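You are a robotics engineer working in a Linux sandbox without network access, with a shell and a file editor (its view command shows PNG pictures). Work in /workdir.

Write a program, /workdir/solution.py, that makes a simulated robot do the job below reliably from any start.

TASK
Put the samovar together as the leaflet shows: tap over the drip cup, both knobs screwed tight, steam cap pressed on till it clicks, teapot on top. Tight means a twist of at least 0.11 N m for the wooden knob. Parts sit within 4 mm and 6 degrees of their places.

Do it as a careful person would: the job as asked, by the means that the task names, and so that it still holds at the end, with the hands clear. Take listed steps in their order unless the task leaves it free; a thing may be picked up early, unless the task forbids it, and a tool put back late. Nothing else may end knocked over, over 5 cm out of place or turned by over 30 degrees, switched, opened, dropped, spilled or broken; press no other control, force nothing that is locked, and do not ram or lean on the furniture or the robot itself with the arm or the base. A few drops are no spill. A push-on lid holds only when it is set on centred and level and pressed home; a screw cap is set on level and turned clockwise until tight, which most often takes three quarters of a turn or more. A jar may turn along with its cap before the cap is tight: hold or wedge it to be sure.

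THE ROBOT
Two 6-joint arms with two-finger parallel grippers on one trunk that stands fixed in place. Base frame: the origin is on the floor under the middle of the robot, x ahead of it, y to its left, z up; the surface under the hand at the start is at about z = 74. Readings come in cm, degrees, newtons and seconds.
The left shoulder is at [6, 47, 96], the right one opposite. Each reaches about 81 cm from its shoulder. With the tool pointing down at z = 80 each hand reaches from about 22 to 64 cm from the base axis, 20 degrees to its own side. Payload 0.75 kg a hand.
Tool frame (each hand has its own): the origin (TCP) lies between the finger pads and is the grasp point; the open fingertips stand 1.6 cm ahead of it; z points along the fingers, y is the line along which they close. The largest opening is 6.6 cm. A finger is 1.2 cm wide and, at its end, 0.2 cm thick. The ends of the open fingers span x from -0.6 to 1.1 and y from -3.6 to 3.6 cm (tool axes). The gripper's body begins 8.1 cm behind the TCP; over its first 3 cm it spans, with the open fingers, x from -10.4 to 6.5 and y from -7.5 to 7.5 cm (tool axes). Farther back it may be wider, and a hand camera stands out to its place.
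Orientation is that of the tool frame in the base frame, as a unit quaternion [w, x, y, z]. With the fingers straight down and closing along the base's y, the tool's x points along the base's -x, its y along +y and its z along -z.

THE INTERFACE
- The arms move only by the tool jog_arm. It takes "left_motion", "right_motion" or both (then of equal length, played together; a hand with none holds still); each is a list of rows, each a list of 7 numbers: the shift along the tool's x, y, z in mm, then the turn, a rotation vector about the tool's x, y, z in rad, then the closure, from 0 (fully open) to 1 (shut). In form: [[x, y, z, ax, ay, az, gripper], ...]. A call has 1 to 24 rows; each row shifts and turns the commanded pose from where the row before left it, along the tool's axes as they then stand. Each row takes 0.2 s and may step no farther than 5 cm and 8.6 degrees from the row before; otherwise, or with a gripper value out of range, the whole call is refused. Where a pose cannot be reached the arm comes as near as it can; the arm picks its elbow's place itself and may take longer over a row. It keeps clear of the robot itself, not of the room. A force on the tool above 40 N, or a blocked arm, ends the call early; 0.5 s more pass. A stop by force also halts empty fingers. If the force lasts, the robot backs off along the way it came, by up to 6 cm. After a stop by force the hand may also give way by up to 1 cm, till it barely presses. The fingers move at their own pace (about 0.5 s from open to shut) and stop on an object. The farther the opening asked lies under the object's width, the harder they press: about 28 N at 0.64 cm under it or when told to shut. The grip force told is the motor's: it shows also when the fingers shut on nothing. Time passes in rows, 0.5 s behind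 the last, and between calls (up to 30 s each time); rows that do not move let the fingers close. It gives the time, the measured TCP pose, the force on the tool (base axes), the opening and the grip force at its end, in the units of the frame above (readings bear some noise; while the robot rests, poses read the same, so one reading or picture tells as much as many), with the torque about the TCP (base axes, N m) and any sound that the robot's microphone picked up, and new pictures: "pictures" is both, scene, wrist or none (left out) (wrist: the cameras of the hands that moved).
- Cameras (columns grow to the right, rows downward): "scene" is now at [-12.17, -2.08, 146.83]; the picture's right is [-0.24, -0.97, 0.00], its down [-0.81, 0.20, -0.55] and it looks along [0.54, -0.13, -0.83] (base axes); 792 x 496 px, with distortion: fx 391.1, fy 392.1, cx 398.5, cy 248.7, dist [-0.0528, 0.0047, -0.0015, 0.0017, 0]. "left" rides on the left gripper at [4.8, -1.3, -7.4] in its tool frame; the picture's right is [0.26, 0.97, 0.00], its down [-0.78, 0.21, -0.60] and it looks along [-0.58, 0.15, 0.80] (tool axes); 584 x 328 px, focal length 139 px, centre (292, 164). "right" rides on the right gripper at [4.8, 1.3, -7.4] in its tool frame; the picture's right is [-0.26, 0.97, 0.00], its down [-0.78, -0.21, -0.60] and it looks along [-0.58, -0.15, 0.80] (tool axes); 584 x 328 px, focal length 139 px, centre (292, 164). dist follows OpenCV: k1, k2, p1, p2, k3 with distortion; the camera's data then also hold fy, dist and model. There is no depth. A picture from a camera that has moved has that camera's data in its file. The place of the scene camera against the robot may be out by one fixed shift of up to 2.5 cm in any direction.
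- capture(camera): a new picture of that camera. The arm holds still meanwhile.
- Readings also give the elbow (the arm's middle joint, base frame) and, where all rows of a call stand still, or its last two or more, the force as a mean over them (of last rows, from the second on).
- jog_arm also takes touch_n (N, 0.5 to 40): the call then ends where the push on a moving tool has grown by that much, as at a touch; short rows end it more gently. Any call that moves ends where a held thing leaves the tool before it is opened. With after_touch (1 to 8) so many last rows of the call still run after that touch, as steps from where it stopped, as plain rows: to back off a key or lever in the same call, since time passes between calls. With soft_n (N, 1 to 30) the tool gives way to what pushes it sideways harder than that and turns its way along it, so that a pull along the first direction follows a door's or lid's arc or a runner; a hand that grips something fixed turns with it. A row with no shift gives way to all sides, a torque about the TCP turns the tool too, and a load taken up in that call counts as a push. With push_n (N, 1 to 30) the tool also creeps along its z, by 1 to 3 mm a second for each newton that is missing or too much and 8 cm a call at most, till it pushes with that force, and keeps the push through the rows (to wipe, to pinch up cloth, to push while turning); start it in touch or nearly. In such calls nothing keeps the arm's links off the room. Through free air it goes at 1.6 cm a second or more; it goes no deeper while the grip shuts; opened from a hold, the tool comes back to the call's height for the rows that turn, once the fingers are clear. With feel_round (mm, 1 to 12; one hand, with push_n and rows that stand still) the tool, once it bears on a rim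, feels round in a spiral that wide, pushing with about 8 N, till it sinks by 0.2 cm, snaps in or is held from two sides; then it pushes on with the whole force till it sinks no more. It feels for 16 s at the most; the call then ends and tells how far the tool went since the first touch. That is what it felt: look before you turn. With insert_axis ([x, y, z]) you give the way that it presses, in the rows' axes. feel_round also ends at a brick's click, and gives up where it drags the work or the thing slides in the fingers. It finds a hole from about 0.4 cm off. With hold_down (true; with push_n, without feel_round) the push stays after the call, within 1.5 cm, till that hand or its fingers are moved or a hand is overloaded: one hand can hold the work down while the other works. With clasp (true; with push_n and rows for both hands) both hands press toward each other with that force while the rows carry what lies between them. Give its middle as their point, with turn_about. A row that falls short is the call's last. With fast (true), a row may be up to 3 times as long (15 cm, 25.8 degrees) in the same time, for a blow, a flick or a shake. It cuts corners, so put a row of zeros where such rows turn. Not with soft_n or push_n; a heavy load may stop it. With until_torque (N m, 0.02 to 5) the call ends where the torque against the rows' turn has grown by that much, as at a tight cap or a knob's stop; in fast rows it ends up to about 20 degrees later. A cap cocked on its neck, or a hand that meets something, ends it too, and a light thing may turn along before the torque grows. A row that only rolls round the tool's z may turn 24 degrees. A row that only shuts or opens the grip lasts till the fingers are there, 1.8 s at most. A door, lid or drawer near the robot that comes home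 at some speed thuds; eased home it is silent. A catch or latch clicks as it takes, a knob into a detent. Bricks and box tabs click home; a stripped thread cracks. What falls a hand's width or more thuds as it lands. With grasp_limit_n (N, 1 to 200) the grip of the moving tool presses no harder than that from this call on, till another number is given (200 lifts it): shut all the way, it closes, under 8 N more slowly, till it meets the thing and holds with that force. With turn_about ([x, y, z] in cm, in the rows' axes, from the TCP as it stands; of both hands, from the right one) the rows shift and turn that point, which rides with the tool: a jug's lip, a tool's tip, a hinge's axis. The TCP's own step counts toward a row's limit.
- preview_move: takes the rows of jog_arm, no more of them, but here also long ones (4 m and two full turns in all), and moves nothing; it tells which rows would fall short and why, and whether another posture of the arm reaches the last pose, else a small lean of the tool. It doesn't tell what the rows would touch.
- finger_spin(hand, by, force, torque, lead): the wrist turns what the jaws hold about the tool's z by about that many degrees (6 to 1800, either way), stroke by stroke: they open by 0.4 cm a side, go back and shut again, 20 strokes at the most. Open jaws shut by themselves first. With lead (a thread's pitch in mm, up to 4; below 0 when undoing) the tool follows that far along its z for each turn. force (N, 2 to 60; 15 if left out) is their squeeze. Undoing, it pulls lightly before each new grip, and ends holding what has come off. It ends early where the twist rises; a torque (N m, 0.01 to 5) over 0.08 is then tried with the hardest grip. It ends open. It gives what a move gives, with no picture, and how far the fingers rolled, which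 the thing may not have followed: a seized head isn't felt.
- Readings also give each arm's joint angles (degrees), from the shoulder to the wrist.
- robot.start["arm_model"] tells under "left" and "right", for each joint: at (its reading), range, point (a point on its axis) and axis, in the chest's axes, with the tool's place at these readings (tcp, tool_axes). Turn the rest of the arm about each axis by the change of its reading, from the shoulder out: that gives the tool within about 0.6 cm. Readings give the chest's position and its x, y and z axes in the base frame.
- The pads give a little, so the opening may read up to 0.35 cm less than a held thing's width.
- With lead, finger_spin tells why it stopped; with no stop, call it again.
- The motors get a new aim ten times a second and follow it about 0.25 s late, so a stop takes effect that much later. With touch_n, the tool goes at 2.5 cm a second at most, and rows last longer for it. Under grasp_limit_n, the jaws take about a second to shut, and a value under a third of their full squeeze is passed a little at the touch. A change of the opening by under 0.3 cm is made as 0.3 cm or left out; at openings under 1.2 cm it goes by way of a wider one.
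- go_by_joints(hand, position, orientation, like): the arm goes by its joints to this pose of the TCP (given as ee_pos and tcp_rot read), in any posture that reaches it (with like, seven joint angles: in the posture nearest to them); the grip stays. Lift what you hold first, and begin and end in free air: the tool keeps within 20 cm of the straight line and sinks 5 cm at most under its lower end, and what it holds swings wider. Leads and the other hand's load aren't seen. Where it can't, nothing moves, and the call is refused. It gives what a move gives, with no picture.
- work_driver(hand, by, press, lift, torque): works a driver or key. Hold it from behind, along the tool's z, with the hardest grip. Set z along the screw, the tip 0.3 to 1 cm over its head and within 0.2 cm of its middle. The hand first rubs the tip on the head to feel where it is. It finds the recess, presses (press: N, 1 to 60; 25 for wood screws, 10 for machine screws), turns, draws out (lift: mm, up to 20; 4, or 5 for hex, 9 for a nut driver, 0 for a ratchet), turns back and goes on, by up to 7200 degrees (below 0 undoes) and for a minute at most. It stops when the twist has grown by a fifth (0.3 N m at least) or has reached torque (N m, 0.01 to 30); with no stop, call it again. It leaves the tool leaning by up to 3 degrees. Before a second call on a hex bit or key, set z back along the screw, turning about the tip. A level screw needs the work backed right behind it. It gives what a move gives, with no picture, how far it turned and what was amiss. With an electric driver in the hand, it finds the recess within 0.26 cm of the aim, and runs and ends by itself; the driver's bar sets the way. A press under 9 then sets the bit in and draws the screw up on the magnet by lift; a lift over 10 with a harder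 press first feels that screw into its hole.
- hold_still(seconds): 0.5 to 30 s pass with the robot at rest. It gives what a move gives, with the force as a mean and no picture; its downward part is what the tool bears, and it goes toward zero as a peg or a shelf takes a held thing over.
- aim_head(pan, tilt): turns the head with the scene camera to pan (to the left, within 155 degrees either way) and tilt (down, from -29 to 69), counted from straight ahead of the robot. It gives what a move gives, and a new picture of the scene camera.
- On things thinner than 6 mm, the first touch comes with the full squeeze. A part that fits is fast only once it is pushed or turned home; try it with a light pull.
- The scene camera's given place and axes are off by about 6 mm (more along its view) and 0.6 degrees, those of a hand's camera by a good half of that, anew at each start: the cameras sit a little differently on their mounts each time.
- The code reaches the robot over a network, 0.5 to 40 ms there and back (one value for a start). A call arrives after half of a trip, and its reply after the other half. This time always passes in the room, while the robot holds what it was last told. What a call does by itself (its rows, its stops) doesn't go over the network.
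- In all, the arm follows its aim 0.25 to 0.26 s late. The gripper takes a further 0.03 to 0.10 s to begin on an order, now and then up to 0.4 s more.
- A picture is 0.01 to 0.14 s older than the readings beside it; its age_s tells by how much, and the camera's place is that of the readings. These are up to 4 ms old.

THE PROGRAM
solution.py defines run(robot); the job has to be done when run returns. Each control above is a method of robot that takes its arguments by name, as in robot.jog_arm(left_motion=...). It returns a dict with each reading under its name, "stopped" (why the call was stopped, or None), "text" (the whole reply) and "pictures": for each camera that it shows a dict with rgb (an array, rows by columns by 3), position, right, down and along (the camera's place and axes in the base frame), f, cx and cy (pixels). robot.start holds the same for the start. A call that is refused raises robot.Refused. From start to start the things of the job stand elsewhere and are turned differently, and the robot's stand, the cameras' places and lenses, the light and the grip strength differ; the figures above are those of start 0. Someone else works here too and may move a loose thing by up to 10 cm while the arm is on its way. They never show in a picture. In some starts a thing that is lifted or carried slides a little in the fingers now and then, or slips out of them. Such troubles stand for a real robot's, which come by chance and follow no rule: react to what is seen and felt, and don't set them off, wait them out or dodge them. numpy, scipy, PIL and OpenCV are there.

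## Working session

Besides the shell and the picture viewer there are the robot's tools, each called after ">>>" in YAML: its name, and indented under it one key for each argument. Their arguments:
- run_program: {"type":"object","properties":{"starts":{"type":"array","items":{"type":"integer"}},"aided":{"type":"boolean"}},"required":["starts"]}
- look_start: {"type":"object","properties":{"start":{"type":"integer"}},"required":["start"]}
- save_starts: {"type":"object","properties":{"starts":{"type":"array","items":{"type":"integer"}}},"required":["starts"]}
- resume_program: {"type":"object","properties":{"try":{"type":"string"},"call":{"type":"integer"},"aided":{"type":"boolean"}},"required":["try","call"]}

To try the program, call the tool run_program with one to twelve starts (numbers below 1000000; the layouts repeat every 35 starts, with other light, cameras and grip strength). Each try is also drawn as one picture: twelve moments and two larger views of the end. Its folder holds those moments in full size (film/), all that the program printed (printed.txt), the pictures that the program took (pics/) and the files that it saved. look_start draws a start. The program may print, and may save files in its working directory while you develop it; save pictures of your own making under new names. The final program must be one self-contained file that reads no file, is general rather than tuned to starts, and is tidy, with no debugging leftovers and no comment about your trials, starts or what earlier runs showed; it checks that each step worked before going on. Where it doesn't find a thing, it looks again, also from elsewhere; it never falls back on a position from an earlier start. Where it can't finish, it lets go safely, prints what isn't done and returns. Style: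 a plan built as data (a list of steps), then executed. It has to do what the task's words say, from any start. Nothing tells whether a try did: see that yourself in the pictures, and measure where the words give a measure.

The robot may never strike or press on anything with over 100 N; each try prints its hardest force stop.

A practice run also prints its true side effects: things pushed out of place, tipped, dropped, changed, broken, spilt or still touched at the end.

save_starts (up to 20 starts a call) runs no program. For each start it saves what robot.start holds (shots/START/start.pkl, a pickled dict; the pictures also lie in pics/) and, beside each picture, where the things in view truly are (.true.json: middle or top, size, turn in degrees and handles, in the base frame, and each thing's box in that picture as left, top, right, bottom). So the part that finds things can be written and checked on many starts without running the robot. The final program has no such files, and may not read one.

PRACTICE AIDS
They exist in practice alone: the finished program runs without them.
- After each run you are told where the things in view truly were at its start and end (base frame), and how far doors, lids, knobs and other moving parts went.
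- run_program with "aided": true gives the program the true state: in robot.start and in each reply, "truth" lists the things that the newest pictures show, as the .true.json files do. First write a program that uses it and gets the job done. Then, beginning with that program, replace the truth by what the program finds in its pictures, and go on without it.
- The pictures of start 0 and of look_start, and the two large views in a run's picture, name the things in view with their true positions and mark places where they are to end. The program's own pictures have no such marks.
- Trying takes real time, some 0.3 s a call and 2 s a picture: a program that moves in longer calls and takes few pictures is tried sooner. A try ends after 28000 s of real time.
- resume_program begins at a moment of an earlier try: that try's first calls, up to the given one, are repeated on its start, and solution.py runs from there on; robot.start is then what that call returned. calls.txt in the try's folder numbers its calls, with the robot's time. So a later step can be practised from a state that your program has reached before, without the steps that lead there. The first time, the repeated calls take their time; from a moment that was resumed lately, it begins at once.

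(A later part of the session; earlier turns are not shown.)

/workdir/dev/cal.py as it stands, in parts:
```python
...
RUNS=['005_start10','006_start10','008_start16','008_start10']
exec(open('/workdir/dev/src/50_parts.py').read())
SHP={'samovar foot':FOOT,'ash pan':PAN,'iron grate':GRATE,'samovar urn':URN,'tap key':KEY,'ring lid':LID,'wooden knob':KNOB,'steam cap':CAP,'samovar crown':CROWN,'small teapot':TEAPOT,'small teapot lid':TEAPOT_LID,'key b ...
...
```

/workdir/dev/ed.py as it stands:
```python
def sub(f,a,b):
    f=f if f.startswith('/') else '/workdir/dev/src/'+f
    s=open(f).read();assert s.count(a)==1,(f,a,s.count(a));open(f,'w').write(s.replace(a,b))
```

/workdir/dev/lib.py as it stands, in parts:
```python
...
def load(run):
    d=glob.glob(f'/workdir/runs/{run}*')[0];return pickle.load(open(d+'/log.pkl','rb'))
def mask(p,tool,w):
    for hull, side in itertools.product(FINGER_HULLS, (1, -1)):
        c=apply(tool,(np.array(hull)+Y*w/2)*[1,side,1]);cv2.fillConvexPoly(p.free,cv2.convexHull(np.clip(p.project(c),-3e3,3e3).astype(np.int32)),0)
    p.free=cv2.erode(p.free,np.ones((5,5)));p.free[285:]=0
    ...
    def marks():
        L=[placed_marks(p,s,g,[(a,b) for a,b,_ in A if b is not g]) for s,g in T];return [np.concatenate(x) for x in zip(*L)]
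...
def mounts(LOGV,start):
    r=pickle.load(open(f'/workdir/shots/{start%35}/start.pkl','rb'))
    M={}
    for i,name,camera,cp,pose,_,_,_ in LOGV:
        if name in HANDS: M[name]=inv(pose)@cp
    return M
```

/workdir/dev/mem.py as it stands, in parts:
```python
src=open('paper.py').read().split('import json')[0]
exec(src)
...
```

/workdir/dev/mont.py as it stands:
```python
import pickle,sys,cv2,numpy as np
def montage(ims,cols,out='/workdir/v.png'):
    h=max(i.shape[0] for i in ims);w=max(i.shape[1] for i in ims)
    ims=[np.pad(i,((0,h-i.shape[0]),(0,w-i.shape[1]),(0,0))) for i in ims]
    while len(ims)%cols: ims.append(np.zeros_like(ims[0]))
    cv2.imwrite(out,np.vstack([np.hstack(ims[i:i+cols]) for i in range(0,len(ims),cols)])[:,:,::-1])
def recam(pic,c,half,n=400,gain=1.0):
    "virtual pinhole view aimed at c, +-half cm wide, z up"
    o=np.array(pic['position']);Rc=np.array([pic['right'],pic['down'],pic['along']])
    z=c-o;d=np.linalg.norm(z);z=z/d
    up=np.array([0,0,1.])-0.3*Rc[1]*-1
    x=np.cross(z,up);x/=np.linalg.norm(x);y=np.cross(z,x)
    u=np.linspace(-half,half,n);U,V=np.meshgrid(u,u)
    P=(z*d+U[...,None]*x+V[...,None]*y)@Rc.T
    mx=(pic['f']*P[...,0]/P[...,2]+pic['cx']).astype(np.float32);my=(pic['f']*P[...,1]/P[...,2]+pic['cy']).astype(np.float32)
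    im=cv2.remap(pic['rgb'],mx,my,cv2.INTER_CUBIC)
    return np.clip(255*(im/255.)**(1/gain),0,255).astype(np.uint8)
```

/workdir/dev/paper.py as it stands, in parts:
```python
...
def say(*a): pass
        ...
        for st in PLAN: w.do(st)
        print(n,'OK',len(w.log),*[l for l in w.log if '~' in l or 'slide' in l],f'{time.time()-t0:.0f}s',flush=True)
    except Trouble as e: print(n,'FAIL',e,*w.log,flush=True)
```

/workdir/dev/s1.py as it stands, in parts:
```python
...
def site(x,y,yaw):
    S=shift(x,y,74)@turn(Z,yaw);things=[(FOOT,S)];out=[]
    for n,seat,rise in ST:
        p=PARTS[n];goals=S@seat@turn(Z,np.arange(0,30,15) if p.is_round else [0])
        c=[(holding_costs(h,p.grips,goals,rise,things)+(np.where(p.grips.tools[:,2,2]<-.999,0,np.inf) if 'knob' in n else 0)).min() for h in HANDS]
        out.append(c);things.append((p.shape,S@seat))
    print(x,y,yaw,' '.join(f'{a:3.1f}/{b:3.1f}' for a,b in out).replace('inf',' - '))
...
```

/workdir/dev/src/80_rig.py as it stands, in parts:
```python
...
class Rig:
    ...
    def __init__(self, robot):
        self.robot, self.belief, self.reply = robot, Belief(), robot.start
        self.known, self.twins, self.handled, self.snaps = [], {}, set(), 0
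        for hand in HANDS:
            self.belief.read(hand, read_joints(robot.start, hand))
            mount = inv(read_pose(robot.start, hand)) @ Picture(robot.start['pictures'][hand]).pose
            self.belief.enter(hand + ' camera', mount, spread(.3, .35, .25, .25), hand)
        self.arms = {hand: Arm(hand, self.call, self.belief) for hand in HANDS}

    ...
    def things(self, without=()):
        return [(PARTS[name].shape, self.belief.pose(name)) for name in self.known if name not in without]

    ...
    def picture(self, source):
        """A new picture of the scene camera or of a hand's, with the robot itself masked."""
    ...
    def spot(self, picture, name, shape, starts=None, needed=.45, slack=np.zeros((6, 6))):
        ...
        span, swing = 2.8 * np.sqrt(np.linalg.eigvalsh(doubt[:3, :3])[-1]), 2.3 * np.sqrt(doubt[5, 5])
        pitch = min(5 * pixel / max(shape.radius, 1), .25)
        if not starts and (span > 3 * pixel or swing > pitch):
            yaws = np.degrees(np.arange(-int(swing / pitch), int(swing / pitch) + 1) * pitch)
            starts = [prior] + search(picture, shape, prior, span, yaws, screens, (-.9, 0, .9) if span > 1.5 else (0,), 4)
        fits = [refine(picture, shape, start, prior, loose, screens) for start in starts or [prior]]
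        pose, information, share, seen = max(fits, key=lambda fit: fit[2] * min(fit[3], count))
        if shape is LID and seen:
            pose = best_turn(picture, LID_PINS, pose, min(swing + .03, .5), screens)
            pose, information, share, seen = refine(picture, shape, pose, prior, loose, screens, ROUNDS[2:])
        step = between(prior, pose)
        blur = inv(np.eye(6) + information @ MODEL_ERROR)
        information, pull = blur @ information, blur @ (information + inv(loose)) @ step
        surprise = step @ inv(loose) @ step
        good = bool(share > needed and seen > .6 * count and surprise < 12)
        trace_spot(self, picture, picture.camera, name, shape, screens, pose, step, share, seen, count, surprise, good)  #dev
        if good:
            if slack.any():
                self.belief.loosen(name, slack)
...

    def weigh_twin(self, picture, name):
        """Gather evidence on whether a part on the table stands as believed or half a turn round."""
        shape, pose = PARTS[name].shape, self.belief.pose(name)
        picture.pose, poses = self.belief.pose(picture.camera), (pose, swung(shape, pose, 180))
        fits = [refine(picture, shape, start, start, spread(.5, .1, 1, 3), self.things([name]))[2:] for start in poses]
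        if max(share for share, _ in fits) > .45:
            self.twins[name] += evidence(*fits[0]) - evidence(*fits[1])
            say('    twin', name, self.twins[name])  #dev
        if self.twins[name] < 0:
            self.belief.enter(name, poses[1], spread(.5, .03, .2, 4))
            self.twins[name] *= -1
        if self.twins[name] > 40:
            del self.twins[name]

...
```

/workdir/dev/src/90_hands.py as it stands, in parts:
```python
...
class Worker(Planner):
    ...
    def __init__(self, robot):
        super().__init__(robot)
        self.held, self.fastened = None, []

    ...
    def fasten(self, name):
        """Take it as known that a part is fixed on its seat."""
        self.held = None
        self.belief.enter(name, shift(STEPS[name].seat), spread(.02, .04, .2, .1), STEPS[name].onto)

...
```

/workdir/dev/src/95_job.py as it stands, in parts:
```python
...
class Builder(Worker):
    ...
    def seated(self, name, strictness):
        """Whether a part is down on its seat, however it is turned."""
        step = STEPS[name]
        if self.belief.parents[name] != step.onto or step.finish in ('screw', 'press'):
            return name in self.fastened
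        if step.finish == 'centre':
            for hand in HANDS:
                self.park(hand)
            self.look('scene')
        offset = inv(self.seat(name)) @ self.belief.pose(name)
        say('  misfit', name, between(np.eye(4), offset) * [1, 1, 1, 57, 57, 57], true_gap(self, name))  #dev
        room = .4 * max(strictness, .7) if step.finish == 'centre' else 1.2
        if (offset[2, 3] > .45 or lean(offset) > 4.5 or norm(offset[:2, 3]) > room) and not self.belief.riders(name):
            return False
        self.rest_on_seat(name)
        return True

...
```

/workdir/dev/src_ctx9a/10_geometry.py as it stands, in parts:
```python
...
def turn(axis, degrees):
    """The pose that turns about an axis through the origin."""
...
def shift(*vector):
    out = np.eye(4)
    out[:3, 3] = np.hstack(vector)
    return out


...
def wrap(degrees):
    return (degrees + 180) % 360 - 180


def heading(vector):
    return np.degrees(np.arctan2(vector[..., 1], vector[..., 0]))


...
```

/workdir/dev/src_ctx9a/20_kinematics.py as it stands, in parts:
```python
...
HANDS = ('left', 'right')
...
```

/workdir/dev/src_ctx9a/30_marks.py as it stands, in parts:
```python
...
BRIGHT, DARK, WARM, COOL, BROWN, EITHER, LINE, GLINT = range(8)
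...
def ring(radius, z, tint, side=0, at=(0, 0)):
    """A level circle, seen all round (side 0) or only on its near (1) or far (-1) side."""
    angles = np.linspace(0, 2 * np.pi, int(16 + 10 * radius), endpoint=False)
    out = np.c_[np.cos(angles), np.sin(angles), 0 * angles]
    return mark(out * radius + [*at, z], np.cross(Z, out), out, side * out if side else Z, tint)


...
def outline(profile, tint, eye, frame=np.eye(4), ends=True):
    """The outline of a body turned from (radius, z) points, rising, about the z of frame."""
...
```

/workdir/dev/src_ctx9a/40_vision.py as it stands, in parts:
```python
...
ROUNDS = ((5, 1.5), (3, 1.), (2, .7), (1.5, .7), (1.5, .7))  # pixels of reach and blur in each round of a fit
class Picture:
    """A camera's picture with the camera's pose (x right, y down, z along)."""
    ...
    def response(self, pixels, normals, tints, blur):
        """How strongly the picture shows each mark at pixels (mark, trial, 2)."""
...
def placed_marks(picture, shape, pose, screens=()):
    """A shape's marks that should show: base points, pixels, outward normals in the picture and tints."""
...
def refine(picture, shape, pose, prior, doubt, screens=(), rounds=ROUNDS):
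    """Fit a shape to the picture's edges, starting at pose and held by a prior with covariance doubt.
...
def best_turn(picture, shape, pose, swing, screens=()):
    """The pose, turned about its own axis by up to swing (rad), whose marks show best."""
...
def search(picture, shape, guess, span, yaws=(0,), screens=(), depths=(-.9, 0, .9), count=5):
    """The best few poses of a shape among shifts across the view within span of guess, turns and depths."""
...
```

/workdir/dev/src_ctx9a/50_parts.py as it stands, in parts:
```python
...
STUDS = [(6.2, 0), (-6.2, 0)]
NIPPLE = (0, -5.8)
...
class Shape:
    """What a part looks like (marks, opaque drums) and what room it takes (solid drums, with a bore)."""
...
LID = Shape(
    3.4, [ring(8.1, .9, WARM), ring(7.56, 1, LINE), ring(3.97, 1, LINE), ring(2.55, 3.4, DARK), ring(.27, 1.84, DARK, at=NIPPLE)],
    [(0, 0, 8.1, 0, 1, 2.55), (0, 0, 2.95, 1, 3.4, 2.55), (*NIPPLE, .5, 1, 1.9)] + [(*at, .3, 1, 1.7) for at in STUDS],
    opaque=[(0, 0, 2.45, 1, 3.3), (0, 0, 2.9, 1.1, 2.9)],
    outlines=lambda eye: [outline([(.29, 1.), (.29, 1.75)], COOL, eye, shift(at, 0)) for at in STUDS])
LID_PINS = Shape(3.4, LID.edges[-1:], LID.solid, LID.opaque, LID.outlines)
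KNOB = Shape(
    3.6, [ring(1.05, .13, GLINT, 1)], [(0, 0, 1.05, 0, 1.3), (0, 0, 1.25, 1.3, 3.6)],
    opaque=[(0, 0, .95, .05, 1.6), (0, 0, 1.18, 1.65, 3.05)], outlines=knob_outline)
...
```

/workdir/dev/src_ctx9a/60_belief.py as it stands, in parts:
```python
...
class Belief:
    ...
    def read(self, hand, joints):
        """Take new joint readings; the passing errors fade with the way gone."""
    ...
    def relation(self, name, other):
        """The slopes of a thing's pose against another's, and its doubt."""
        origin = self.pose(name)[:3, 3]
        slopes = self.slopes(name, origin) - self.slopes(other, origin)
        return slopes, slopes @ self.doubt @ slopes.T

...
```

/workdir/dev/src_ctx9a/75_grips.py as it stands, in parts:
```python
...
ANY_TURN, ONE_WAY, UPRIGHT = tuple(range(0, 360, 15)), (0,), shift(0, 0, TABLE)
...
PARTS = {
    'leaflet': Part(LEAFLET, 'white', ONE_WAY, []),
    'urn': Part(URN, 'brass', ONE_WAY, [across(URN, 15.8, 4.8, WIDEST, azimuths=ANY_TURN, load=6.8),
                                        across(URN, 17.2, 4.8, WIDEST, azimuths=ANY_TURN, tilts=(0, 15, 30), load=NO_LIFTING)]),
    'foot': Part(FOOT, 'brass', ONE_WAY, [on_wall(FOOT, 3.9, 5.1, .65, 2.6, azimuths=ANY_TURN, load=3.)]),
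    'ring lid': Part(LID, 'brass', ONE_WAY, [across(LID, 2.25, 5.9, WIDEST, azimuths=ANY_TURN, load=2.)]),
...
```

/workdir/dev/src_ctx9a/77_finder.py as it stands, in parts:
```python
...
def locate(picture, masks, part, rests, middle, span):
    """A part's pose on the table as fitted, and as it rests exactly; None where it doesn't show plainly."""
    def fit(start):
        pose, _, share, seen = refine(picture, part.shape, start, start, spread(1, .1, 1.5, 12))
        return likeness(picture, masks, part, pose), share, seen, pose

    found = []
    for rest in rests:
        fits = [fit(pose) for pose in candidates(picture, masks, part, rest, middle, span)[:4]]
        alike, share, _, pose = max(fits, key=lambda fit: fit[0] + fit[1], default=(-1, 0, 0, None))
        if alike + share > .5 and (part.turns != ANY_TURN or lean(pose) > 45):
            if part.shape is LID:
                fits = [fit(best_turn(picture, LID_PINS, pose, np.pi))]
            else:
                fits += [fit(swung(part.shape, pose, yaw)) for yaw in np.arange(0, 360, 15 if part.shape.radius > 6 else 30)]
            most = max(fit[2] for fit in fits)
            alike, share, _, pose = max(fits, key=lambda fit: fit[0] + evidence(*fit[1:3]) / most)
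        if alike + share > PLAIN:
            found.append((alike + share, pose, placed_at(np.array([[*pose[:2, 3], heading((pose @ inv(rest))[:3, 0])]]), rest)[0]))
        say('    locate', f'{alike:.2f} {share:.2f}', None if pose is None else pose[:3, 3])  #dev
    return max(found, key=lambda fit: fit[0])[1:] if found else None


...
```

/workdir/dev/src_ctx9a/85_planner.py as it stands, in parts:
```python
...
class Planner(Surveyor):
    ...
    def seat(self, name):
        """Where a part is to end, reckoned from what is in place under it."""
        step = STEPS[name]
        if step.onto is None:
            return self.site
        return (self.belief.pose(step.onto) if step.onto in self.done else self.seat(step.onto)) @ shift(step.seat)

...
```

View /workdir/v.png

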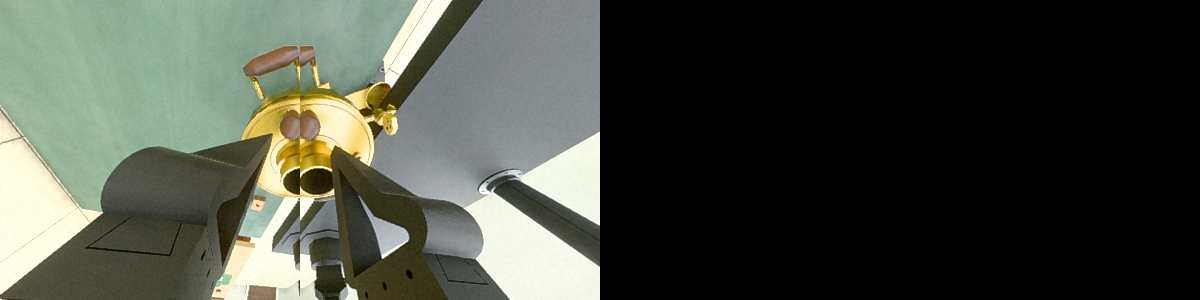

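```bash
cd /workdir/dev; cat src/30_marks.py; sed -n 45,107p src/40_vision.py; sed -n 130,160p src/40_vision.py; cat views.py
```

```text
# ---------------------------------------------------------------- marks
# A mark is a run of points on a part's edge. Each row holds a point, the edge's direction, the way
# outward across it, the side from which it shows, and the tint in which the inside exceeds the outside.

BRIGHT, DARK, WARM, COOL, BROWN, EITHER, LINE, GLINT = range(8)
TINTS = np.array([[.4, .4, .2], [-.2, -.6, -.2], [.9, -.4, -.5], [-.9, .4, .5], [.5, -1, 0],
                  [.4, .4, .2], [.4, .4, .2], [-.3, -.3, -.4]])


def mark(points, along, outward, facing, tint):
    columns = [np.broadcast_to(column, points.shape) for column in (points, along, outward, facing)]
    return np.hstack(columns + [np.full((len(points), 1), tint)])


def ring(radius, z, tint, side=0, at=(0, 0)):
    """A level circle, seen all round (side 0) or only on its near (1) or far (-1) side."""
    angles = np.linspace(0, 2 * np.pi, int(16 + 10 * radius), endpoint=False)
    out = np.c_[np.cos(angles), np.sin(angles), 0 * angles]
    return mark(out * radius + [*at, z], np.cross(Z, out), out, side * out if side else Z, tint)


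def line(start, end, outward, tint, facing=(0, 0, 0), pitch=.4):
    start, end = np.array(start, float), np.array(end, float)
    count = int(np.ceil(norm(end - start) / pitch)) + 1
    points = np.linspace(start, end, count + 2)[1:-1]
    return mark(points, unit(end - start), np.array(outward, float), np.array(facing, float), tint)


def outline(profile, tint, eye, frame=np.eye(4), ends=True):
    """The outline of a body turned from (radius, z) points, rising, about the z of frame."""
    eye = apply(inv(frame), eye[None])[0]
    rows, faces = [np.zeros((0, 13))], [(0, -1)]
    for (r0, z0), (r1, z1) in zip(profile, profile[1:]):
        flare = (r1 - r0) / (z1 - z0)
        faces.append((1, -flare))
        cosine = (r0 + flare * (eye[2] - z0)) / max(np.hypot(*eye[:2]), 1e-6)
        if abs(cosine) < .97:
            for angle in np.arctan2(eye[1], eye[0]) + np.array([1, -1]) * np.arccos(cosine):
                out = np.array([np.cos(angle), np.sin(angle), 0])
                rows.append(line(out * r0 + Z * z0, out * r1 + Z * z1, out - flare * Z, tint, pitch=.2 + r0 / 12))
    faces.append((0, 1))
    for (radius, z), below, above in list(zip(profile, faces, faces[1:]))[slice(None) if ends else slice(1, -1)]:
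        if below[0] * above[1] > below[1] * above[0]:
            edge = ring(radius, z, tint)
            normals = [unit(edge[:, 6:9] * out + Z * up) for out, up in (below, above)]
            shown = [((eye - edge[:, :3]) * normal).sum(1) > 0 for normal in normals]
            edge[:, 6:9], edge[:, 9:12] = normals[0] + normals[1], 0
            rows.append(edge[shown[0] != shown[1]])
    rows = np.vstack(rows)
    rows[:, :12] = (rows[:, :12].reshape(-1, 3) @ frame[:3, :3].T).reshape(-1, 12)
    rows[:, :3] += frame[:3, 3]
    return rows


def rod(start, end, radius, tint, eye):
    """The two flanks of a round rod."""
    start, end = np.array(start, float), np.array(end, float)
    side = unit(np.cross(end - start, eye - start))
    return np.vstack([line(start + radius * out, end + radius * out, out, tint) for out in (side, -side)])


def hidden(points, eye, drums):
    """Which points lie behind or in upright drums (x, y, radius, bottom, top) as seen from eye."""
    out = np.zeros(len(points), bool)
    ray = eye - points
    rise = np.where(abs(ray[:, 2]) < 1e-6, 1e-6, ray[:, 2])
    flat = np.maximum((ray[:, :2] ** 2).sum(1), 1e-9)
    for x, y, radius, bottom, top in drums:
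        cuts = (np.array([[bottom], [top]]) - points[:, 2]) / rise
        first, last = np.maximum(cuts.min(0), 0), np.minimum(cuts.max(0), 1)
        offset = points[:, :2] - (x, y)
        nearest = np.clip(-(offset * ray[:, :2]).sum(1) / flat, first, np.maximum(first, last))
        out |= (first < last) & (norm(offset + nearest[:, None] * ray[:, :2], axis=1) < radius)
    return out
        return inside & (self.free[row * inside, column * inside] > 0)

    def colours(self, pixels, blur):
        if blur not in self.blurred:
            self.blurred[blur] = cv2.GaussianBlur(self.rgb, (0, 0), blur)
        grid = pixels.reshape(-1, pixels.shape[-2], 2).astype(np.float32)
        pieces = [cv2.remap(self.blurred[blur], grid[i:i + 30000], None, cv2.INTER_LINEAR,
                            borderMode=cv2.BORDER_REPLICATE) for i in range(0, len(grid), 30000)]
        return np.vstack(pieces).reshape(pixels.shape[:-1] + (3,))

    def response(self, pixels, normals, tints, blur):
        """How strongly the picture shows each mark at pixels (mark, trial, 2)."""
        reach = normals[:, None] * max(blur, .9)
        weights = TINTS[tints][:, None]
        inner, outer = ((self.colours(pixels + sign * reach, blur) * weights).sum(-1) for sign in (-1, 1))
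        out = np.where(tints[:, None] == EITHER, abs(inner - outer), inner - outer)
        thin = tints >= LINE
        if thin.any():
            inner, middle, outer = ((self.colours(pixels[thin] + k * reach[thin], blur) * weights[thin]).sum(-1)
                                    for k in (-1.7, 0, 1.7))
            out[thin] = (inner + outer - 2 * middle - .5 * abs(inner - outer)) * blur * 1.5
        return out


def placed_marks(picture, shape, pose, screens=()):
    """A shape's marks that should show: base points, pixels, outward normals in the picture and tints."""
    eye = apply(inv(pose), picture.pose[None, :3, 3])[0]
    marks = shape.marks(eye)
    marks = marks[((eye - marks[:, :3]) * marks[:, 9:12]).sum(1) >= 0]
    marks = marks[~hidden(marks[:, :3], eye, shape.opaque)]
    points = apply(pose, marks[:, :3])
    pixels = picture.project(points)
    keep = picture.sees(pixels)
    for other, other_pose in screens:
        back = inv(other_pose)
        keep &= ~hidden(apply(back, points), apply(back, picture.pose[None, :3, 3])[0], other.screen)
    marks, points, pixels = marks[keep], points[keep], pixels[keep]
    along, outward = (picture.project(points + .02 * marks[:, k:k + 3] @ pose[:3, :3].T) - pixels for k in (3, 6))
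    normals = unit(along[:, ::-1] * [1, -1])
    normals *= np.where((normals * outward).sum(1) < 0, -1, 1)[:, None]
    return points, pixels, normals, marks[:, 12].astype(int)


def edge_offsets(picture, pixels, normals, tints, reach, blur):
    """How far along its normal each mark's edge lies, in pixels, and how plain it is (0 to 1)."""
    trials = np.arange(-reach - .5, reach + .6, .5)
    strength = picture.response(pixels[:, None] + normals[:, None] * trials[:, None], normals, tints, blur)
    peak = (strength[:, 1:-1] >= strength[:, :-2]) & (strength[:, 1:-1] > strength[:, 2:])
    merit = np.where(peak, strength[:, 1:-1], 0) * np.exp(-(trials[1:-1] / reach) ** 2)
    best = merit.argmax(1) + 1
    before, top, after = (strength[np.arange(len(best)), best + k] for k in (-1, 0, 1))
    offsets = trials[best] + .25 * np.clip((before - after) / np.minimum(before - 2 * top + after, -1e-6), -2, 2)
    return offsets, np.clip((top - 3) / 9, 0, 1) * (merit.max(1) > 0)


def pixel_slopes(picture, points, normals, origin):
    """How each mark moves along its normal for a nudge of the part about origin."""
    pixels = picture.project(points)
    slopes = np.stack([((picture.project(points + .01 * axis) - pixels) * normals).sum(1) / .01
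                       for axis in np.eye(3)], 1)
    return np.hstack([slopes, np.cross(points - origin, slopes)])



def best_turn(picture, shape, pose, swing, screens=()):
    """The pose, turned about its own axis by up to swing (rad), whose marks show best."""
    def votes(turned):
        _, pixels, normals, tints = placed_marks(picture, shape, turned, screens)
        return (np.tanh(picture.response(pixels[:, None], normals, tints, .7) / 15) - .25).sum() if len(pixels) else 0

    return max(pose @ turn(Z, np.degrees(np.linspace(-swing, swing, 2 * int(swing * shape.radius / .2) + 3))), key=votes)


def search(picture, shape, guess, span, yaws=(0,), screens=(), depths=(-.9, 0, .9), count=5):
    """The best few poses of a shape among shifts across the view within span of guess, turns and depths."""
    sight = guess[:3, 3] + shape.height * guess[:3, 2] - picture.pose[:3, 3]
    pitch = 1.6 * norm(sight) / picture.focal[0]
    steps = np.arange(-np.ceil(span / pitch), np.ceil(span / pitch) + 1) * pitch
    across = unit(np.cross(picture.pose[:3, 1], sight))
    shifts = (steps[:, None, None] * across + steps[:, None] * np.cross(unit(sight), across)).reshape(-1, 3)
    found = []
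    for yaw, depth in itertools.product(yaws, depths):
        pose = nudge(guess, np.r_[depth * unit(sight), 0, 0, np.radians(yaw)])
        points, _, normals, tints = placed_marks(picture, shape, pose, screens)
        if len(points) < 8:
            continue
        pick = slice(None, None, len(points) // 120 + 1)
        pixels = picture.project(points[pick, None] + shifts)
        merit = np.tanh(picture.response(pixels, normals[pick], tints[pick], 1.5) / 20) * picture.sees(pixels)
        merit = merit.mean(0).reshape(len(steps), -1).astype(np.float32)
        peaks = np.flatnonzero(merit == cv2.dilate(merit, np.ones((5, 5))))
        found += [(merit.flat[k], shift(shifts[k]) @ pose) for k in peaks[np.argsort(-merit.flat[peaks])[:3]]]
    return [pose for _, pose in sorted(found, key=lambda item: -item[0])[:count]]
# views.py RUN call[:name] ... : raw picture (call) or overlay (call:name)
exec(open('lib.py').read())
L,V=load(sys.argv[1]);ims=[]
for a in sys.argv[2:]:
    i,_,n=a.partition(':');i=int(i)
    vs=[v for v in V if v[0]==i and (not n or v[1].startswith(n) or v[1].endswith(n))]
    r=L[i-1][2];h=vs[0][2].split()[0] if vs else list(r['pictures'])[0]
    if not n:
        im=r['pictures'][h]['rgb'];im=np.clip(255*(im/255.)**.75,0,255).astype(np.uint8);ims+=[cv2.resize(im[:300,0:300],(300,300)),im[:300,284:584]] if h!='scene' else [im[100:400,100:400],im[100:400,400:700]];continue
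    _,name,camera,cp,pose,others,good,share=vs[-1];p=Picture(r['pictures'][h],cp)
    if h!='scene':
        M=mounts(V,0);mask(p,cp@inv(M[h]),r[h+'_width'])
    im=overlay(p,PARTS[name].shape,pose,300,[(PARTS[n].shape,g) for n,g in others]);cv2.putText(im,f'{i} {name} {share:.2f}',(2,12),0,.45,(255,255,255));ims.append(im)
montage(ims,4)
```

```bash
cd /workdir/dev; cat > ly.py <<'E'
exec(open('lib.py').read())
def moved(rows,at):
    return rows+np.r_[at,np.zeros(10)]
def pins(knobs):
    seats=[np.r_[STUDS[k],1.] for k in knobs]
    def outlines(eye):
        return [moved(KNOB.marks(eye-np.r_[at,1]),np.r_[at,1]) if k in knobs else outline([(.29, 1.), (.29, 1.75)], COOL, eye, shift(at, 0)) for k,at in enumerate(STUDS)]
    return Shape(3.4,LID.edges[-1:],LID.solid,list(LID.opaque)+[(s[0],s[1],r,a+1,b+1) for s in seats for _,_,r,a,b in KNOB.opaque],outlines)
def votes(picture,shape,turned,screens):
    _, pixels, normals, tints = placed_marks(picture, shape, turned, screens)
    return ((np.tanh(picture.response(pixels[:, None], normals, tints, .7) / 15) - .25).sum(),len(pixels)) if len(pixels) else (0,0)
out=[]
for run in sys.argv[1:]:
    L,V=load(run)
    try: M=mounts(V,0)
    except Exception: M=M0
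    M0=M
    for i,name,camera,cp,pose,others,good,share in V:
        if name!='ring lid' or not good or pose[2,3]<85 or not L[i-1]: continue
        r=L[i-1][2];h=camera.split()[0];t=[t for t in r.get('truth',[]) if t['name']=='ring lid']
        if not t: continue
        p=Picture(r['pictures'][h],cp)
        if h!='scene':
            mask(p,cp@inv(M[h]),r[h+'_width']);p.free=cv2.erode(p.free,np.ones((5,5)));p.free[285:]=0
        on={n:k for n,g in others for k in (0,1) if 'knob' in n and abs((inv(pose)@g)[2,3]-1)<.3 and norm((inv(pose)@g)[:2,3]-STUDS[k])<1.2}
        scr=[(PARTS[n].shape,g) for n,g in others if n not in on]
        e=wrap(t[0]['yaw']-heading(pose[:3,0]));ys=np.arange(-20,20.1,1.);sh=pins(list(on.values()))
        v=np.array([votes(p,sh,pose@turn(Z,y),scr) for y in ys]);k=v[:,0].argmax()
        rival=v[abs(ys-ys[k])>3.5,0].max()
        print(run[-3:],i,h,len(on),f'd{norm(pose[:3,3]-cp[:3,3]):.0f} olderr {e:.0f} newerr {e-ys[k]:.0f} n {v[k,1]:.0f} best {v[k,0]:.1f} rival {rival:.1f}')
E
grep -n "def mounts" -A6 lib.py; OMP_NUM_THREADS=1 python3 ly.py 027_start109 028_start109 027_start110 027_start117 027_start101 027_start104 027_start113 > /tmp/ly.txt; wc -l /tmp/ly.txt; awk '{o=$7<0?-$7:$7; n=$9<0?-$9:$9; if(o>2||n>2) print}' /tmp/ly.txt
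```

```text
25:def mounts(LOGV,start):
26-    r=pickle.load(open(f'/workdir/shots/{start%35}/start.pkl','rb'))
27-    M={}
28-    for i,name,camera,cp,pose,_,_,_ in LOGV:
29-        if name in HANDS: M[name]=inv(pose)@cp
30-    return M
31 /tmp/ly.txt
109 762 left 2 d17 olderr -0 newerr -16 n 6 best 3.7 rival 3.0
109 764 left 2 d16 olderr -0 newerr -20 n 2 best 1.0 rival 0.0
109 873 right 2 d27 olderr -0 newerr -15 n 7 best 1.1 rival 0.5
109 880 left 2 d27 olderr -0 newerr 10 n 9 best 5.8 rival 2.9
109 882 left 2 d24 olderr -0 newerr 10 n 9 best 6.5 rival 0.0
109 893 left 2 d26 olderr -0 newerr 10 n 18 best 3.2 rival 0.0Traceback (most recent call last):
  File "/workdir/dev/ly.py", line 24, in <module>
    mask(p,cp@inv(M[h]),r[h+'_width']);p.free=cv2.erode(p.free,np.ones((5,5)));p.free[285:]=0
                  ~^^^
KeyError: 'left'
```

```bash
cd /workdir/dev; sed -i 's/    try: M=mounts(V,0)/    M=mounts(V,0) or M0/; /except Exception: M=M0/d' ly.py; OMP_NUM_THREADS=1 python3 ly.py 027_start109 028_start109 027_start110 027_start117 027_start101 027_start104 027_start113 > /tmp/ly.txt; wc -l /tmp/ly.txt; awk '{o=$7<0?-$7:$7; n=$9<0?-$9:$9; if(o>2||n>2) print}' /tmp/ly.txt; echo; python3 - <<'E'
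import numpy as np
R=[l.split() for l in open('/tmp/ly.txt')]
for k in '012':
    A=np.array([[float(r[i]) for i in (6,8,10,12,14)] for r in R if r[3]==k and abs(float(r[8]))<=2])
    print(k,len(A),'n',np.percentile(A[:,2],[5,25,50,75]),'best',np.percentile(A[:,3],[5,25,50,75]),'margin',np.percentile(A[:,3]-A[:,4],[5,25,50,75]))
E
```

```text
254 /tmp/ly.txt
109 762 left 2 d17 olderr -0 newerr -16 n 6 best 3.7 rival 3.0
109 764 left 2 d16 olderr -0 newerr -20 n 2 best 1.0 rival 0.0
109 873 right 2 d27 olderr -0 newerr -15 n 7 best 1.1 rival 0.5
109 880 left 2 d27 olderr -0 newerr 10 n 9 best 5.8 rival 2.9
109 882 left 2 d24 olderr -0 newerr 10 n 9 best 6.5 rival 0.0
109 893 left 2 d26 olderr -0 newerr 10 n 18 best 3.2 rival 0.0
109 587 left 1 d20 olderr -7 newerr 0 n 62 best 16.0 rival -9.7
110 462 right 0 d17 olderr 1 newerr 21 n 0 best 0.0 rival 0.0
110 931 right 2 d28 olderr 2 newerr 20 n 0 best 0.0 rival 0.0
117 455 right 0 d17 olderr 1 newerr 11 n 0 best 0.0 rival 0.0
117 587 left 1 d17 olderr 0 newerr 20 n 15 best -0.8 rival -2.4
117 597 left 1 d16 olderr 0 newerr 9 n 30 best -1.1 rival -1.1
101 751 left 2 d15 olderr -1 newerr 7 n 0 best 0.0 rival 0.0
101 843 left 2 d16 olderr -1 newerr -19 n 3 best 0.3 rival 0.0
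101 884 left 2 d16 olderr -1 newerr -21 n 7 best 0.3 rival 0.0
101 942 left 2 d16 olderr -1 newerr -17 n 4 best 0.1 rival 0.0
101 1041 left 2 d16 olderr -0 newerr -3 n 0 best 0.0 rival -1.0
101 1137 left 2 d16 olderr -0 newerr -7 n 7 best -0.2 rival -1.4
101 1208 left 2 d16 olderr 0 newerr 4 n 0 best 0.0 rival 0.0
101 1210 left 2 d14 olderr 0 newerr 16 n 0 best 0.0 rival 0.0
104 407 right 0 d17 olderr -0 newerr 5 n 0 best 0.0 rival 0.0
104 724 left 1 d18 olderr 1 newerr -5 n 64 best 4.0 rival -3.5
104 745 left 2 d33 olderr -1 newerr -20 n 0 best 0.0 rival -3.2
104 770 right 2 d36 olderr -0 newerr 3 n 91 best -1.3 rival -5.0
104 784 left 2 d33 olderr -0 newerr -17 n 0 best 0.0 rival -2.8
104 809 right 2 d36 olderr 0 newerr -10 n 125 best -3.5 rival -4.5
104 823 left 2 d33 olderr 0 newerr -18 n 0 best 0.0 rival -2.2
104 848 right 2 d36 olderr 0 newerr -11 n 124 best -4.7 rival -5.7
104 862 left 2 d33 olderr 0 newerr -19 n 1 best 0.0 rival -3.3
104 887 right 2 d36 olderr 0 newerr -11 n 124 best -4.0 rival -6.2
104 901 left 2 d33 olderr 0 newerr -18 n 0 best 0.0 rival -1.1
104 926 right 2 d36 olderr 0 newerr -14 n 123 best -1.3 rival -4.7
113 591 left 1 d18 olderr -1 newerr 7 n 18 best 0.6 rival 0.3
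113 601 left 1 d18 olderr -1 newerr 6 n 14 best 0.4 rival 0.1
113 748 left 2 d16 olderr -1 newerr 19 n 0 best 0.0 rival 0.0
113 825 left 2 d18 olderr -1 newerr -20 n 6 best 1.6 rival 1.0
113 827 left 2 d16 olderr -1 newerr 19 n 0 best 0.0 rival 0.0
113 895 left 2 d16 olderr 0 newerr 20 n 0 best 0.0 rival 0.0
113 983 left 2 d15 olderr 0 newerr 20 n 0 best 0.0 rival 0.0
113 1064 left 2 d18 olderr 1 newerr -19 n 3 best 0.9 rival 0.7
113 1066 left 2 d16 olderr 0 newerr 20 n 0 best 0.0 rival 0.0
113 1144 left 2 d16 olderr 0 newerr 20 n 0 best 0.0 rival 0.0

0 36 n [ 4.5 18.  31.  56. ] best [ 2.15 12.3  18.9  35.6 ] margin [ 1.775 12.6   20.7   36.5  ]
1 28 n [19.4  28.75 59.5  80.5 ] best [10.345 16.075 20.8   30.45 ] margin [ 6.34  14.25  27.6   40.475]
2 149 n [  6.4  58.   84.  125. ] best [-3.12  4.4  14.1  25.8 ] margin [ 2.08  9.2  20.7  35.2 ]
```

```bash
grep scene /tmp/ly.txt; cat /tmp/pp.out; grep -h "^\[\(89[0-9]\|9[0-9][0-9]\)\]     spot" /workdir/runs/027_start109/say.txt | awk '$4 ~ /^d[5-9]/ || $5 ~ /^d[5-9]/ || $6 ~ /^d[5-9]/' | cut -c1-170 | head -20
```

```text
109 876 scene 2 d69 olderr -0 newerr -0 n 113 best 24.0 rival -9.6
109 896 scene 2 d69 olderr -0 newerr -0 n 112 best 23.0 rival -12.2
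109 932 scene 2 d69 olderr -0 newerr -0 n 113 best 23.2 rival -12.2
110 934 scene 2 d75 olderr 1 newerr 0 n 150 best 36.8 rival 7.5
110 974 scene 2 d75 olderr 1 newerr 0 n 150 best 33.6 rival 6.7
117 848 scene 2 d72 olderr 0 newerr 0 n 114 best 20.0 rival -4.8
117 873 scene 2 d72 olderr 0 newerr 0 n 116 best 21.7 rival -6.3
117 894 scene 2 d72 olderr 0 newerr 0 n 116 best 20.8 rival -8.2
117 916 scene 2 d72 olderr 0 newerr 0 n 115 best 19.5 rival -8.6
117 937 scene 2 d72 olderr 1 newerr 1 n 115 best 19.7 rival -5.7
117 957 scene 2 d72 olderr 1 newerr 1 n 115 best 19.6 rival -9.0
117 978 scene 2 d72 olderr 1 newerr 1 n 114 best 19.6 rival -8.1
117 1031 scene 2 d72 olderr 1 newerr 1 n 114 best 20.5 rival -10.1
101 789 scene 2 d71 olderr -1 newerr -1 n 165 best 39.0 rival 0.6
104 741 scene 2 d74 olderr -1 newerr -1 n 152 best 30.0 rival 10.2
104 780 scene 2 d74 olderr -0 newerr -0 n 152 best 32.1 rival 11.1
104 819 scene 2 d74 olderr 0 newerr 0 n 152 best 31.3 rival 10.6
104 858 scene 2 d74 olderr 0 newerr 0 n 152 best 31.5 rival 11.4
104 897 scene 2 d74 olderr 0 newerr 0 n 152 best 32.0 rival 10.8
0 OK 18 knobR~ knobR~ knobL~ knobL~ slide-foot slide-urn urnL~ 26s
1 OK 17 urnL~ knobL~ knobR~ knobL~ knobL~ slide-foot 19s
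2 OK 16 knobR~ knobR~ knobL~ knobL~ slide-foot 19s
3 OK 19  keyL~ knobL~ knobL~ knobL~ knobL~  capL~ slide-foot slide-urn 27s
4 OK 19  panL~ rlidR~ knobL~ knobL~ knobL~ knobL~  capL~ slide-foot 28s
5 OK 18 knobR~ knobR~ knobL~ tlidR~ slide-foot slide-urn urnL~ 27s
6 OK 15  keyL~ knobL~ knobL~ slide-foot 17s
7 OK 16 knobR~ knobR~ knobL~ slide-foot  panL~ 31s
8 OK 19 rateL~ knobL~ knobL~ knobR~ knobL~  capL~ slide-foot slide-urn 27s
9 OK 18 urnL~ knobL~ knobR~ knobL~  capR~ tlidL~ slide-foot 23s
10 OK 16 knobR~ knobR~ knobL~ knobL~ slide-foot 23s
11 OK 17  panL~ urnL~ knobR~ knobR~ knobL~ slide-foot 25s
12 OK 18 urnL~ knobL~ knobL~ knobL~ knobL~  capL~ slide-foot 25s
13 OK 18 knobR~ knobL~ knobL~  capR~ slide-foot slide-urn urnL~ 23s
14 OK 17 knobL~ knobL~ knobL~ knobL~ tlidL~ slide-foot 24s
15 OK 16 knobL~ knobL~ knobR~  capR~ slide-foot 26s
16 OK 15 knobR~ knobL~ knobL~ slide-foot 18s
17 OK 16 knobR~ knobR~ knobL~ knobL~ slide-foot 20s
18 OK 16 knobR~ knobR~ knobL~ slide-foot slide-urn 22s
19 missing ['key block']
20 OK 17 knobR~ knobL~ tlidR~ slide-foot slide-urn urnL~ 21s
21 OK 16  panL~ knobL~ knobL~ knobL~ slide-foot 27s
22 OK 15 knobR~ knobR~ knobL~ slide-foot 20s
23 OK 17 urnL~ knobL~ knobL~ knobL~  capL~ slide-foot 24s
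24 OK 16 knobL~ knobL~ knobL~  capL~ slide-foot 28s
25 OK 16 knobR~ knobR~ knobL~ slide-foot slide-urn 22s
26 OK 16 knobL~ knobL~ knobL~  capL~ slide-foot 22s
27 OK 17  panL~ knobL~ knobL~ knobL~ knobL~ slide-foot 24s
28 OK 16 urnL~ knobR~ knobR~ knobL~ slide-foot 20s
29 OK 17 rateR~ knobL~ knobL~ knobL~ knobR~ slide-foot 26s
30 OK 16 urnL~ knobL~ knobR~ knobL~ slide-foot 20s
31 OK 19  panL~ rlidR~ knobL~ knobL~ knobL~ knobL~ tlidL~ slide-foot 32s
32 OK 18 urnL~  keyR~ knobR~ knobR~ knobR~ knobR~ slide-foot 22s
33 FAIL no way leads the urn to its seat knobL~ knobR~ knobL~ knobR~ slide-foot  panL rateR slide-urn
34 OK 16 knobR~ knobR~ knobL~ knobL~ slide-foot 21s
==> /tmp/e0 <==

==> /tmp/e1 <==
[896]     spot foot        ok  d84 sh0.74 n50/49 sur0.7 [-0.05  0.01 -0.03] [-0.  -0.2  0.1] true-fit [ 0.02 -0.12  0.08] yaw -0 tilt 0
[896]     spot urn         ok  d80 sh0.67 n77/77 sur0.5 [ 0.02  0.01 -0.03] [ 0.2  0.3 -0. ] true-fit [ 0.   -0.04  0.05] yaw 0 tilt 0
[896]     spot teapot      ok  d64 sh0.82 n166/165 sur1.1 [-0.1  -0.05 -0.  ] [ 0.6  0.2 -0. ] true-fit [-0.05  0.21 -0.08] yaw -0 tilt 0
[896]     spot ring lid    ok  d69 sh0.72 n152/152 sur0.1 [ 0.01 -0.01  0.02] [-0.1  0.1  0. ] true-fit [-0. -0.  0.] yaw -0 tilt 0
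[896]     spot key block   ok  d93 sh0.99 n27/27 sur0.1 [ 0.01 -0.02 -0.01] [-0.   0.   0.1] true-fit [-0.02 -0.09 -0.01] yaw 180 tilt 0
[896]     spot tap key     ok  d72 sh0.52 n65/64 sur0.2 [-0.02 -0.01  0.02] [-0.1  0.3 -0.4] true-fit [ 0.02 -0.02  0.05] yaw 1 tilt 0
[896]     spot second knob ok  d67 sh0.59 n59/59 sur0.1 [0.01 0.02 0.  ] [-0.  -0.  -0.1] true-fit [-0.    0.03  0.03] yaw -103 tilt 0
[896]     spot first knob  ok  d71 sh0.76 n32/33 sur0.4 [-0.01  0.04 -0.03] [-0.1 -0.   0.1] true-fit [-0.08 -0.09  0.17] yaw -151 tilt 0
[896]     spot steam cap   BAD d66 sh0.40 n52/52 sur0.1 [0.01 0.02 0.02] [-0.  0. -0.] true-fit [-0.05  0.12  0.08] yaw 178 tilt 0
[900]     spot foot        BAD d62 sh0.37 n70/68 sur0.0 [0.01 0.01 0.04] [-0.1 -0.   0. ] true-fit [-0.04 -0.13  0.01] yaw -0 tilt 0
[902]     spot foot        BAD d62 sh0.36 n63/77 sur0.1 [0.06 0.03 0.09] [ 0.1 -0.  -0. ] true-fit [-0.08 -0.15 -0.04] yaw -0 tilt 0
[932]     spot foot        ok  d84 sh0.74 n50/49 sur0.6 [-0.05  0.01 -0.04] [-0.  -0.2  0. ] true-fit [ 0.02 -0.13  0.08] yaw -0 tilt 0
[932]     spot urn         ok  d80 sh0.67 n77/77 sur0.4 [ 0.01  0.01 -0.02] [ 0.2  0.3 -0. ] true-fit [ 0.01 -0.06  0.05] yaw 0 tilt 0
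[932]     spot teapot      ok  d64 sh0.83 n97/98 sur0.2 [-0.02 -0.02 -0.02] [ 0.1 -0.1 -0.1] true-fit [-0.03  0.16 -0.04] yaw -0 tilt 0
[932]     spot ring lid    ok  d69 sh0.71 n152/152 sur0.1 [ 0.01 -0.01  0.03] [-0.1  0.1  0. ] true-fit [-0.   -0.02  0.  ] yaw -0 tilt 0
[932]     spot teapot lid  ok  d59 sh0.76 n58/58 sur0.3 [ 0.02 -0.04  0.02] [0.2 0.2 0. ] true-fit [-0.07  0.15 -0.19] yaw 116 tilt 0
[932]     spot key block   ok  d93 sh0.99 n27/27 sur0.1 [ 0.01 -0.02 -0.01] [-0.   0.   0.1] true-fit [-0.02 -0.09 -0.01] yaw 180 tilt 0
[932]     spot tap key     ok  d72 sh0.52 n65/65 sur0.2 [-0.02 -0.01  0.01] [-0.1  0.3 -0.4] true-fit [ 0.03 -0.04  0.05] yaw 1 tilt 0
[932]     spot second knob ok  d67 sh0.61 n59/59 sur0.0 [ 0.    0.01 -0.01] [-0. -0. -0.] true-fit [-0.02  0.    0.05] yaw -103 tilt 0
[932]     spot first knob  ok  d71 sh0.74 n33/33 sur0.4 [ 0.    0.05 -0.01] [-0.1 -0.   0.1] true-fit [-0.07 -0.1   0.15] yaw -151 tilt 0
```

```bash
cd /workdir/dev; python3 - <<'E'
from ed import sub
sub('50_parts.py','''    3.4, [ring(8.1, .9, WARM), ring(7.56, 1, LINE), ring(3.97, 1, LINE), ring(2.55, 3.4, DARK), ring(.27, 1.84, DARK, at=NIPPLE)],''',
'''    3.4, [ring(8.1, .9, WARM), ring(7.56, 1, LINE), ring(3.97, 1, LINE), ring(2.55, 3.4, DARK)],''')
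sub('50_parts.py','''    opaque=[(0, 0, 2.45, 1, 3.3), (0, 0, 2.9, 1.1, 2.9)],
    outlines=lambda eye: [outline([(.29, 1.), (.29, 1.75)], COOL, eye, shift(at, 0)) for at in STUDS])
LID_PINS = Shape(3.4, LID.edges[-1:], LID.solid, LID.opaque, LID.outlines)
''','''    opaque=[(0, 0, 2.45, 1, 3.3), (0, 0, 2.9, 1.1, 2.9)])
''')
open('src/50_parts.py','a').write('''

def lid_pins(knobs=(), rings=()):
    """What shows the lid's turn, with or without its rings: the nipple, and the studs or the knobs that sit on them."""
    def outlines(eye):
        return [KNOB.marks(eye - (*at, 1)) + np.r_[at, 1, [0] * 10] if at in knobs
                else outline([(.29, 1.), (.29, 1.75)], COOL, eye, shift(at, 0)) for at in STUDS]

    opaque = LID.opaque + [(*at, radius, low + 1, high + 1) for at in knobs for _, _, radius, low, high in KNOB.opaque]
    return Shape(LID.height, [*rings, ring(.27, 1.84, DARK, at=NIPPLE)], LID.solid, opaque, outlines)
''')
s=open('src/40_vision.py').read()
a=s.index('\ndef best_turn');b=s.index('def search(')
s=s[:a]+'''def best_turn(picture, shape, pose, swing, screens=()):
    """The pose, turned about its own axis by up to swing degrees, whose marks show best, and whether plainly so."""
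    def votes_for(turned):
        _, pixels, normals, tints = placed_marks(picture, shape, turned, screens)
        return (np.tanh(picture.response(pixels[:, None], normals, tints, .7) / 15) - .25).sum() if len(pixels) else 0

    yaws = np.arange(-swing, swing, 1.2)
    votes = np.array([votes_for(turned) for turned in pose @ turn(Z, yaws)])
    best = yaws[votes.argmax()]
    return pose @ turn(Z, best), votes.max() > max(7, votes[abs(wrap(yaws - best)) > 4].max() + 5)


'''+s[b:]
open('src/40_vision.py','w').write(s)
sub('77_finder.py',"fits = [fit(best_turn(picture, LID_PINS, pose, np.pi))]","fits = [fit(best_turn(picture, lid_pins(), pose, 180)[0])]")
sub('80_rig.py','''            pose = best_turn(picture, LID_PINS, pose, min(swing + .03, .5), screens)
            pose, information, share, seen = refine(picture, shape, pose, prior, loose, screens, ROUNDS[2:])
''','''            pose, information = self.fit_pins(picture, pose, prior, loose) or (pose, information)
''')
sub('80_rig.py','''    def weigh_twin(''','''    def fit_pins(self, picture, pose, prior, doubt):
        """The lid's pose and the information about it, with its turn too; None unless that shows plainly."""
        knobs = [name for name in self.fastened if STEPS[name].finish == 'screw']
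        studs, screens = [STEPS[name].seat[:2] for name in knobs], self.things(['ring lid', *knobs])
        pose, plain = best_turn(picture, lid_pins(studs), pose, np.clip(80 * np.sqrt(doubt[5, 5]), 12, 30), screens)
        say('    pins', plain, heading((inv(prior) @ pose)[:3, 0]))  #dev
        return refine(picture, lid_pins(studs, LID.edges), pose, prior, doubt, screens, ROUNDS[2:])[:2] if plain else None

    def weigh_twin(''')
sub('80_rig.py',"self.known, self.twins, self.handled, self.snaps = [], {}, set(), 0","self.known, self.fastened, self.twins, self.handled, self.snaps = [], [], {}, set(), 0")
sub('90_hands.py',"self.held, self.fastened = None, []","self.held = None")
sub('95_job.py',"        if step.finish == 'centre':\n            for hand in HANDS:","        unsure = PARTS[name].turns != ANY_TURN and self.belief.relation(name, step.onto)[1][5, 5] > np.radians(1.3) ** 2\n        say('  yaw doubt', name, np.degrees(self.belief.relation(name, step.onto)[1][5, 5] ** .5))  #dev\n        if step.finish == 'centre' or unsure:\n            for hand in HANDS:")
E
grep -n "LID" src/*.py | grep -v "TEAPOT_LID" | cut -c1-170; cat > p33.py <<'E'
import sys
exec(open('paper.py').read().replace("        print(n,'OK'","        print(w.site[:3,3],heading(w.site[:3,0]));print(n,'OK'"))
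print('urn',w.belief.pose('urn')[:3,3],heading(w.belief.pose('urn')[:3,0]),'site',w.site[:3,3],heading(w.site[:3,0]))
for k in w.known: print(k,w.belief.pose(k)[:3,3])
E
OMP_NUM_THREADS=1 python3 p33.py 33
```

```text
src/50_parts.py:87:LID = Shape(
src/50_parts.py:125:    opaque = LID.opaque + [(*at, radius, low + 1, high + 1) for at in knobs for _, _, radius, low, high in KNOB.opaque]
src/50_parts.py:126:    return Shape(LID.height, [*rings, ring(.27, 1.84, DARK, at=NIPPLE)], LID.solid, opaque, outlines)
src/75_grips.py:48:    'ring lid': Part(LID, 'brass', ONE_WAY, [across(LID, 2.25, 5.9, WIDEST, azimuths=ANY_TURN, load=2.)]),
src/77_finder.py:82:    yaws = np.arange(0, period if period > 15 and shape is not LID else 1, min(80 / shape.radius, 22.5))
src/77_finder.py:116:            if part.shape is LID:
src/80_rig.py:84:        if shape is LID and seen:
src/80_rig.py:104:        return refine(picture, lid_pins(studs, LID.edges), pose, prior, doubt, screens, ROUNDS[2:])[:2] if plain else None
src/85_planner.py:9:BORNE_IN_SLIDING = 4.5  # N
src/85_planner.py:24:    if load > BORNE_IN_SLIDING:
src/85_planner.py:46:    return PARTS[name].grips[0].load > BORNE_IN_SLIDING
src/85_planner.py:278:            worst = holding_costs(name, path, around, most_load=BORNE_IN_SLIDING).max(0)
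src/88_approach.py:83:        lifted = refine(picture, LID, raised(lid, .2), lid, spread(.2, .4, 3, 2), self.rig.things([self.onto]))[0]
src/90_hands.py:98:        arm.bear(0 if under else min(leg.grips.load, BORNE_IN_SLIDING))
src/95_job.py:53:                say('SLIDE', name, leg.hand, f'cost {leg.cost:.1f}', leg.final, self.belief.pose(name)[:3, 3], f'yaw {heading(self.belief.pose(name)[:3, 
33 FAIL no way leads the urn to its seat knobL~ knobR~ knobL~ knobR~ slide-foot  panL rateR slide-urn
urn [57.29 40.67 74.  ] -143.0 site [38. -6. 74.] 159.00000000000003
foot [38. -6. 74.]
ash pan [38.  -6.  76.2]
grate [38.  -6.  78.4]
urn [57.29 40.67 74.  ]
ring lid [ 62.5 -14.7  74. ]
crown [ 58.6  -31.    73.95]
teapot [ 43.6  -37.21  73.95]
teapot lid [ 62.   -43.5   73.95]
tap key [45.7  44.2  73.95]
first knob [ 35.79 -25.12  74.  ]
second knob [ 47.51 -50.51  74.  ]
steam cap [46.3  19.7  73.95]
key block [40. 41. 74.]
```

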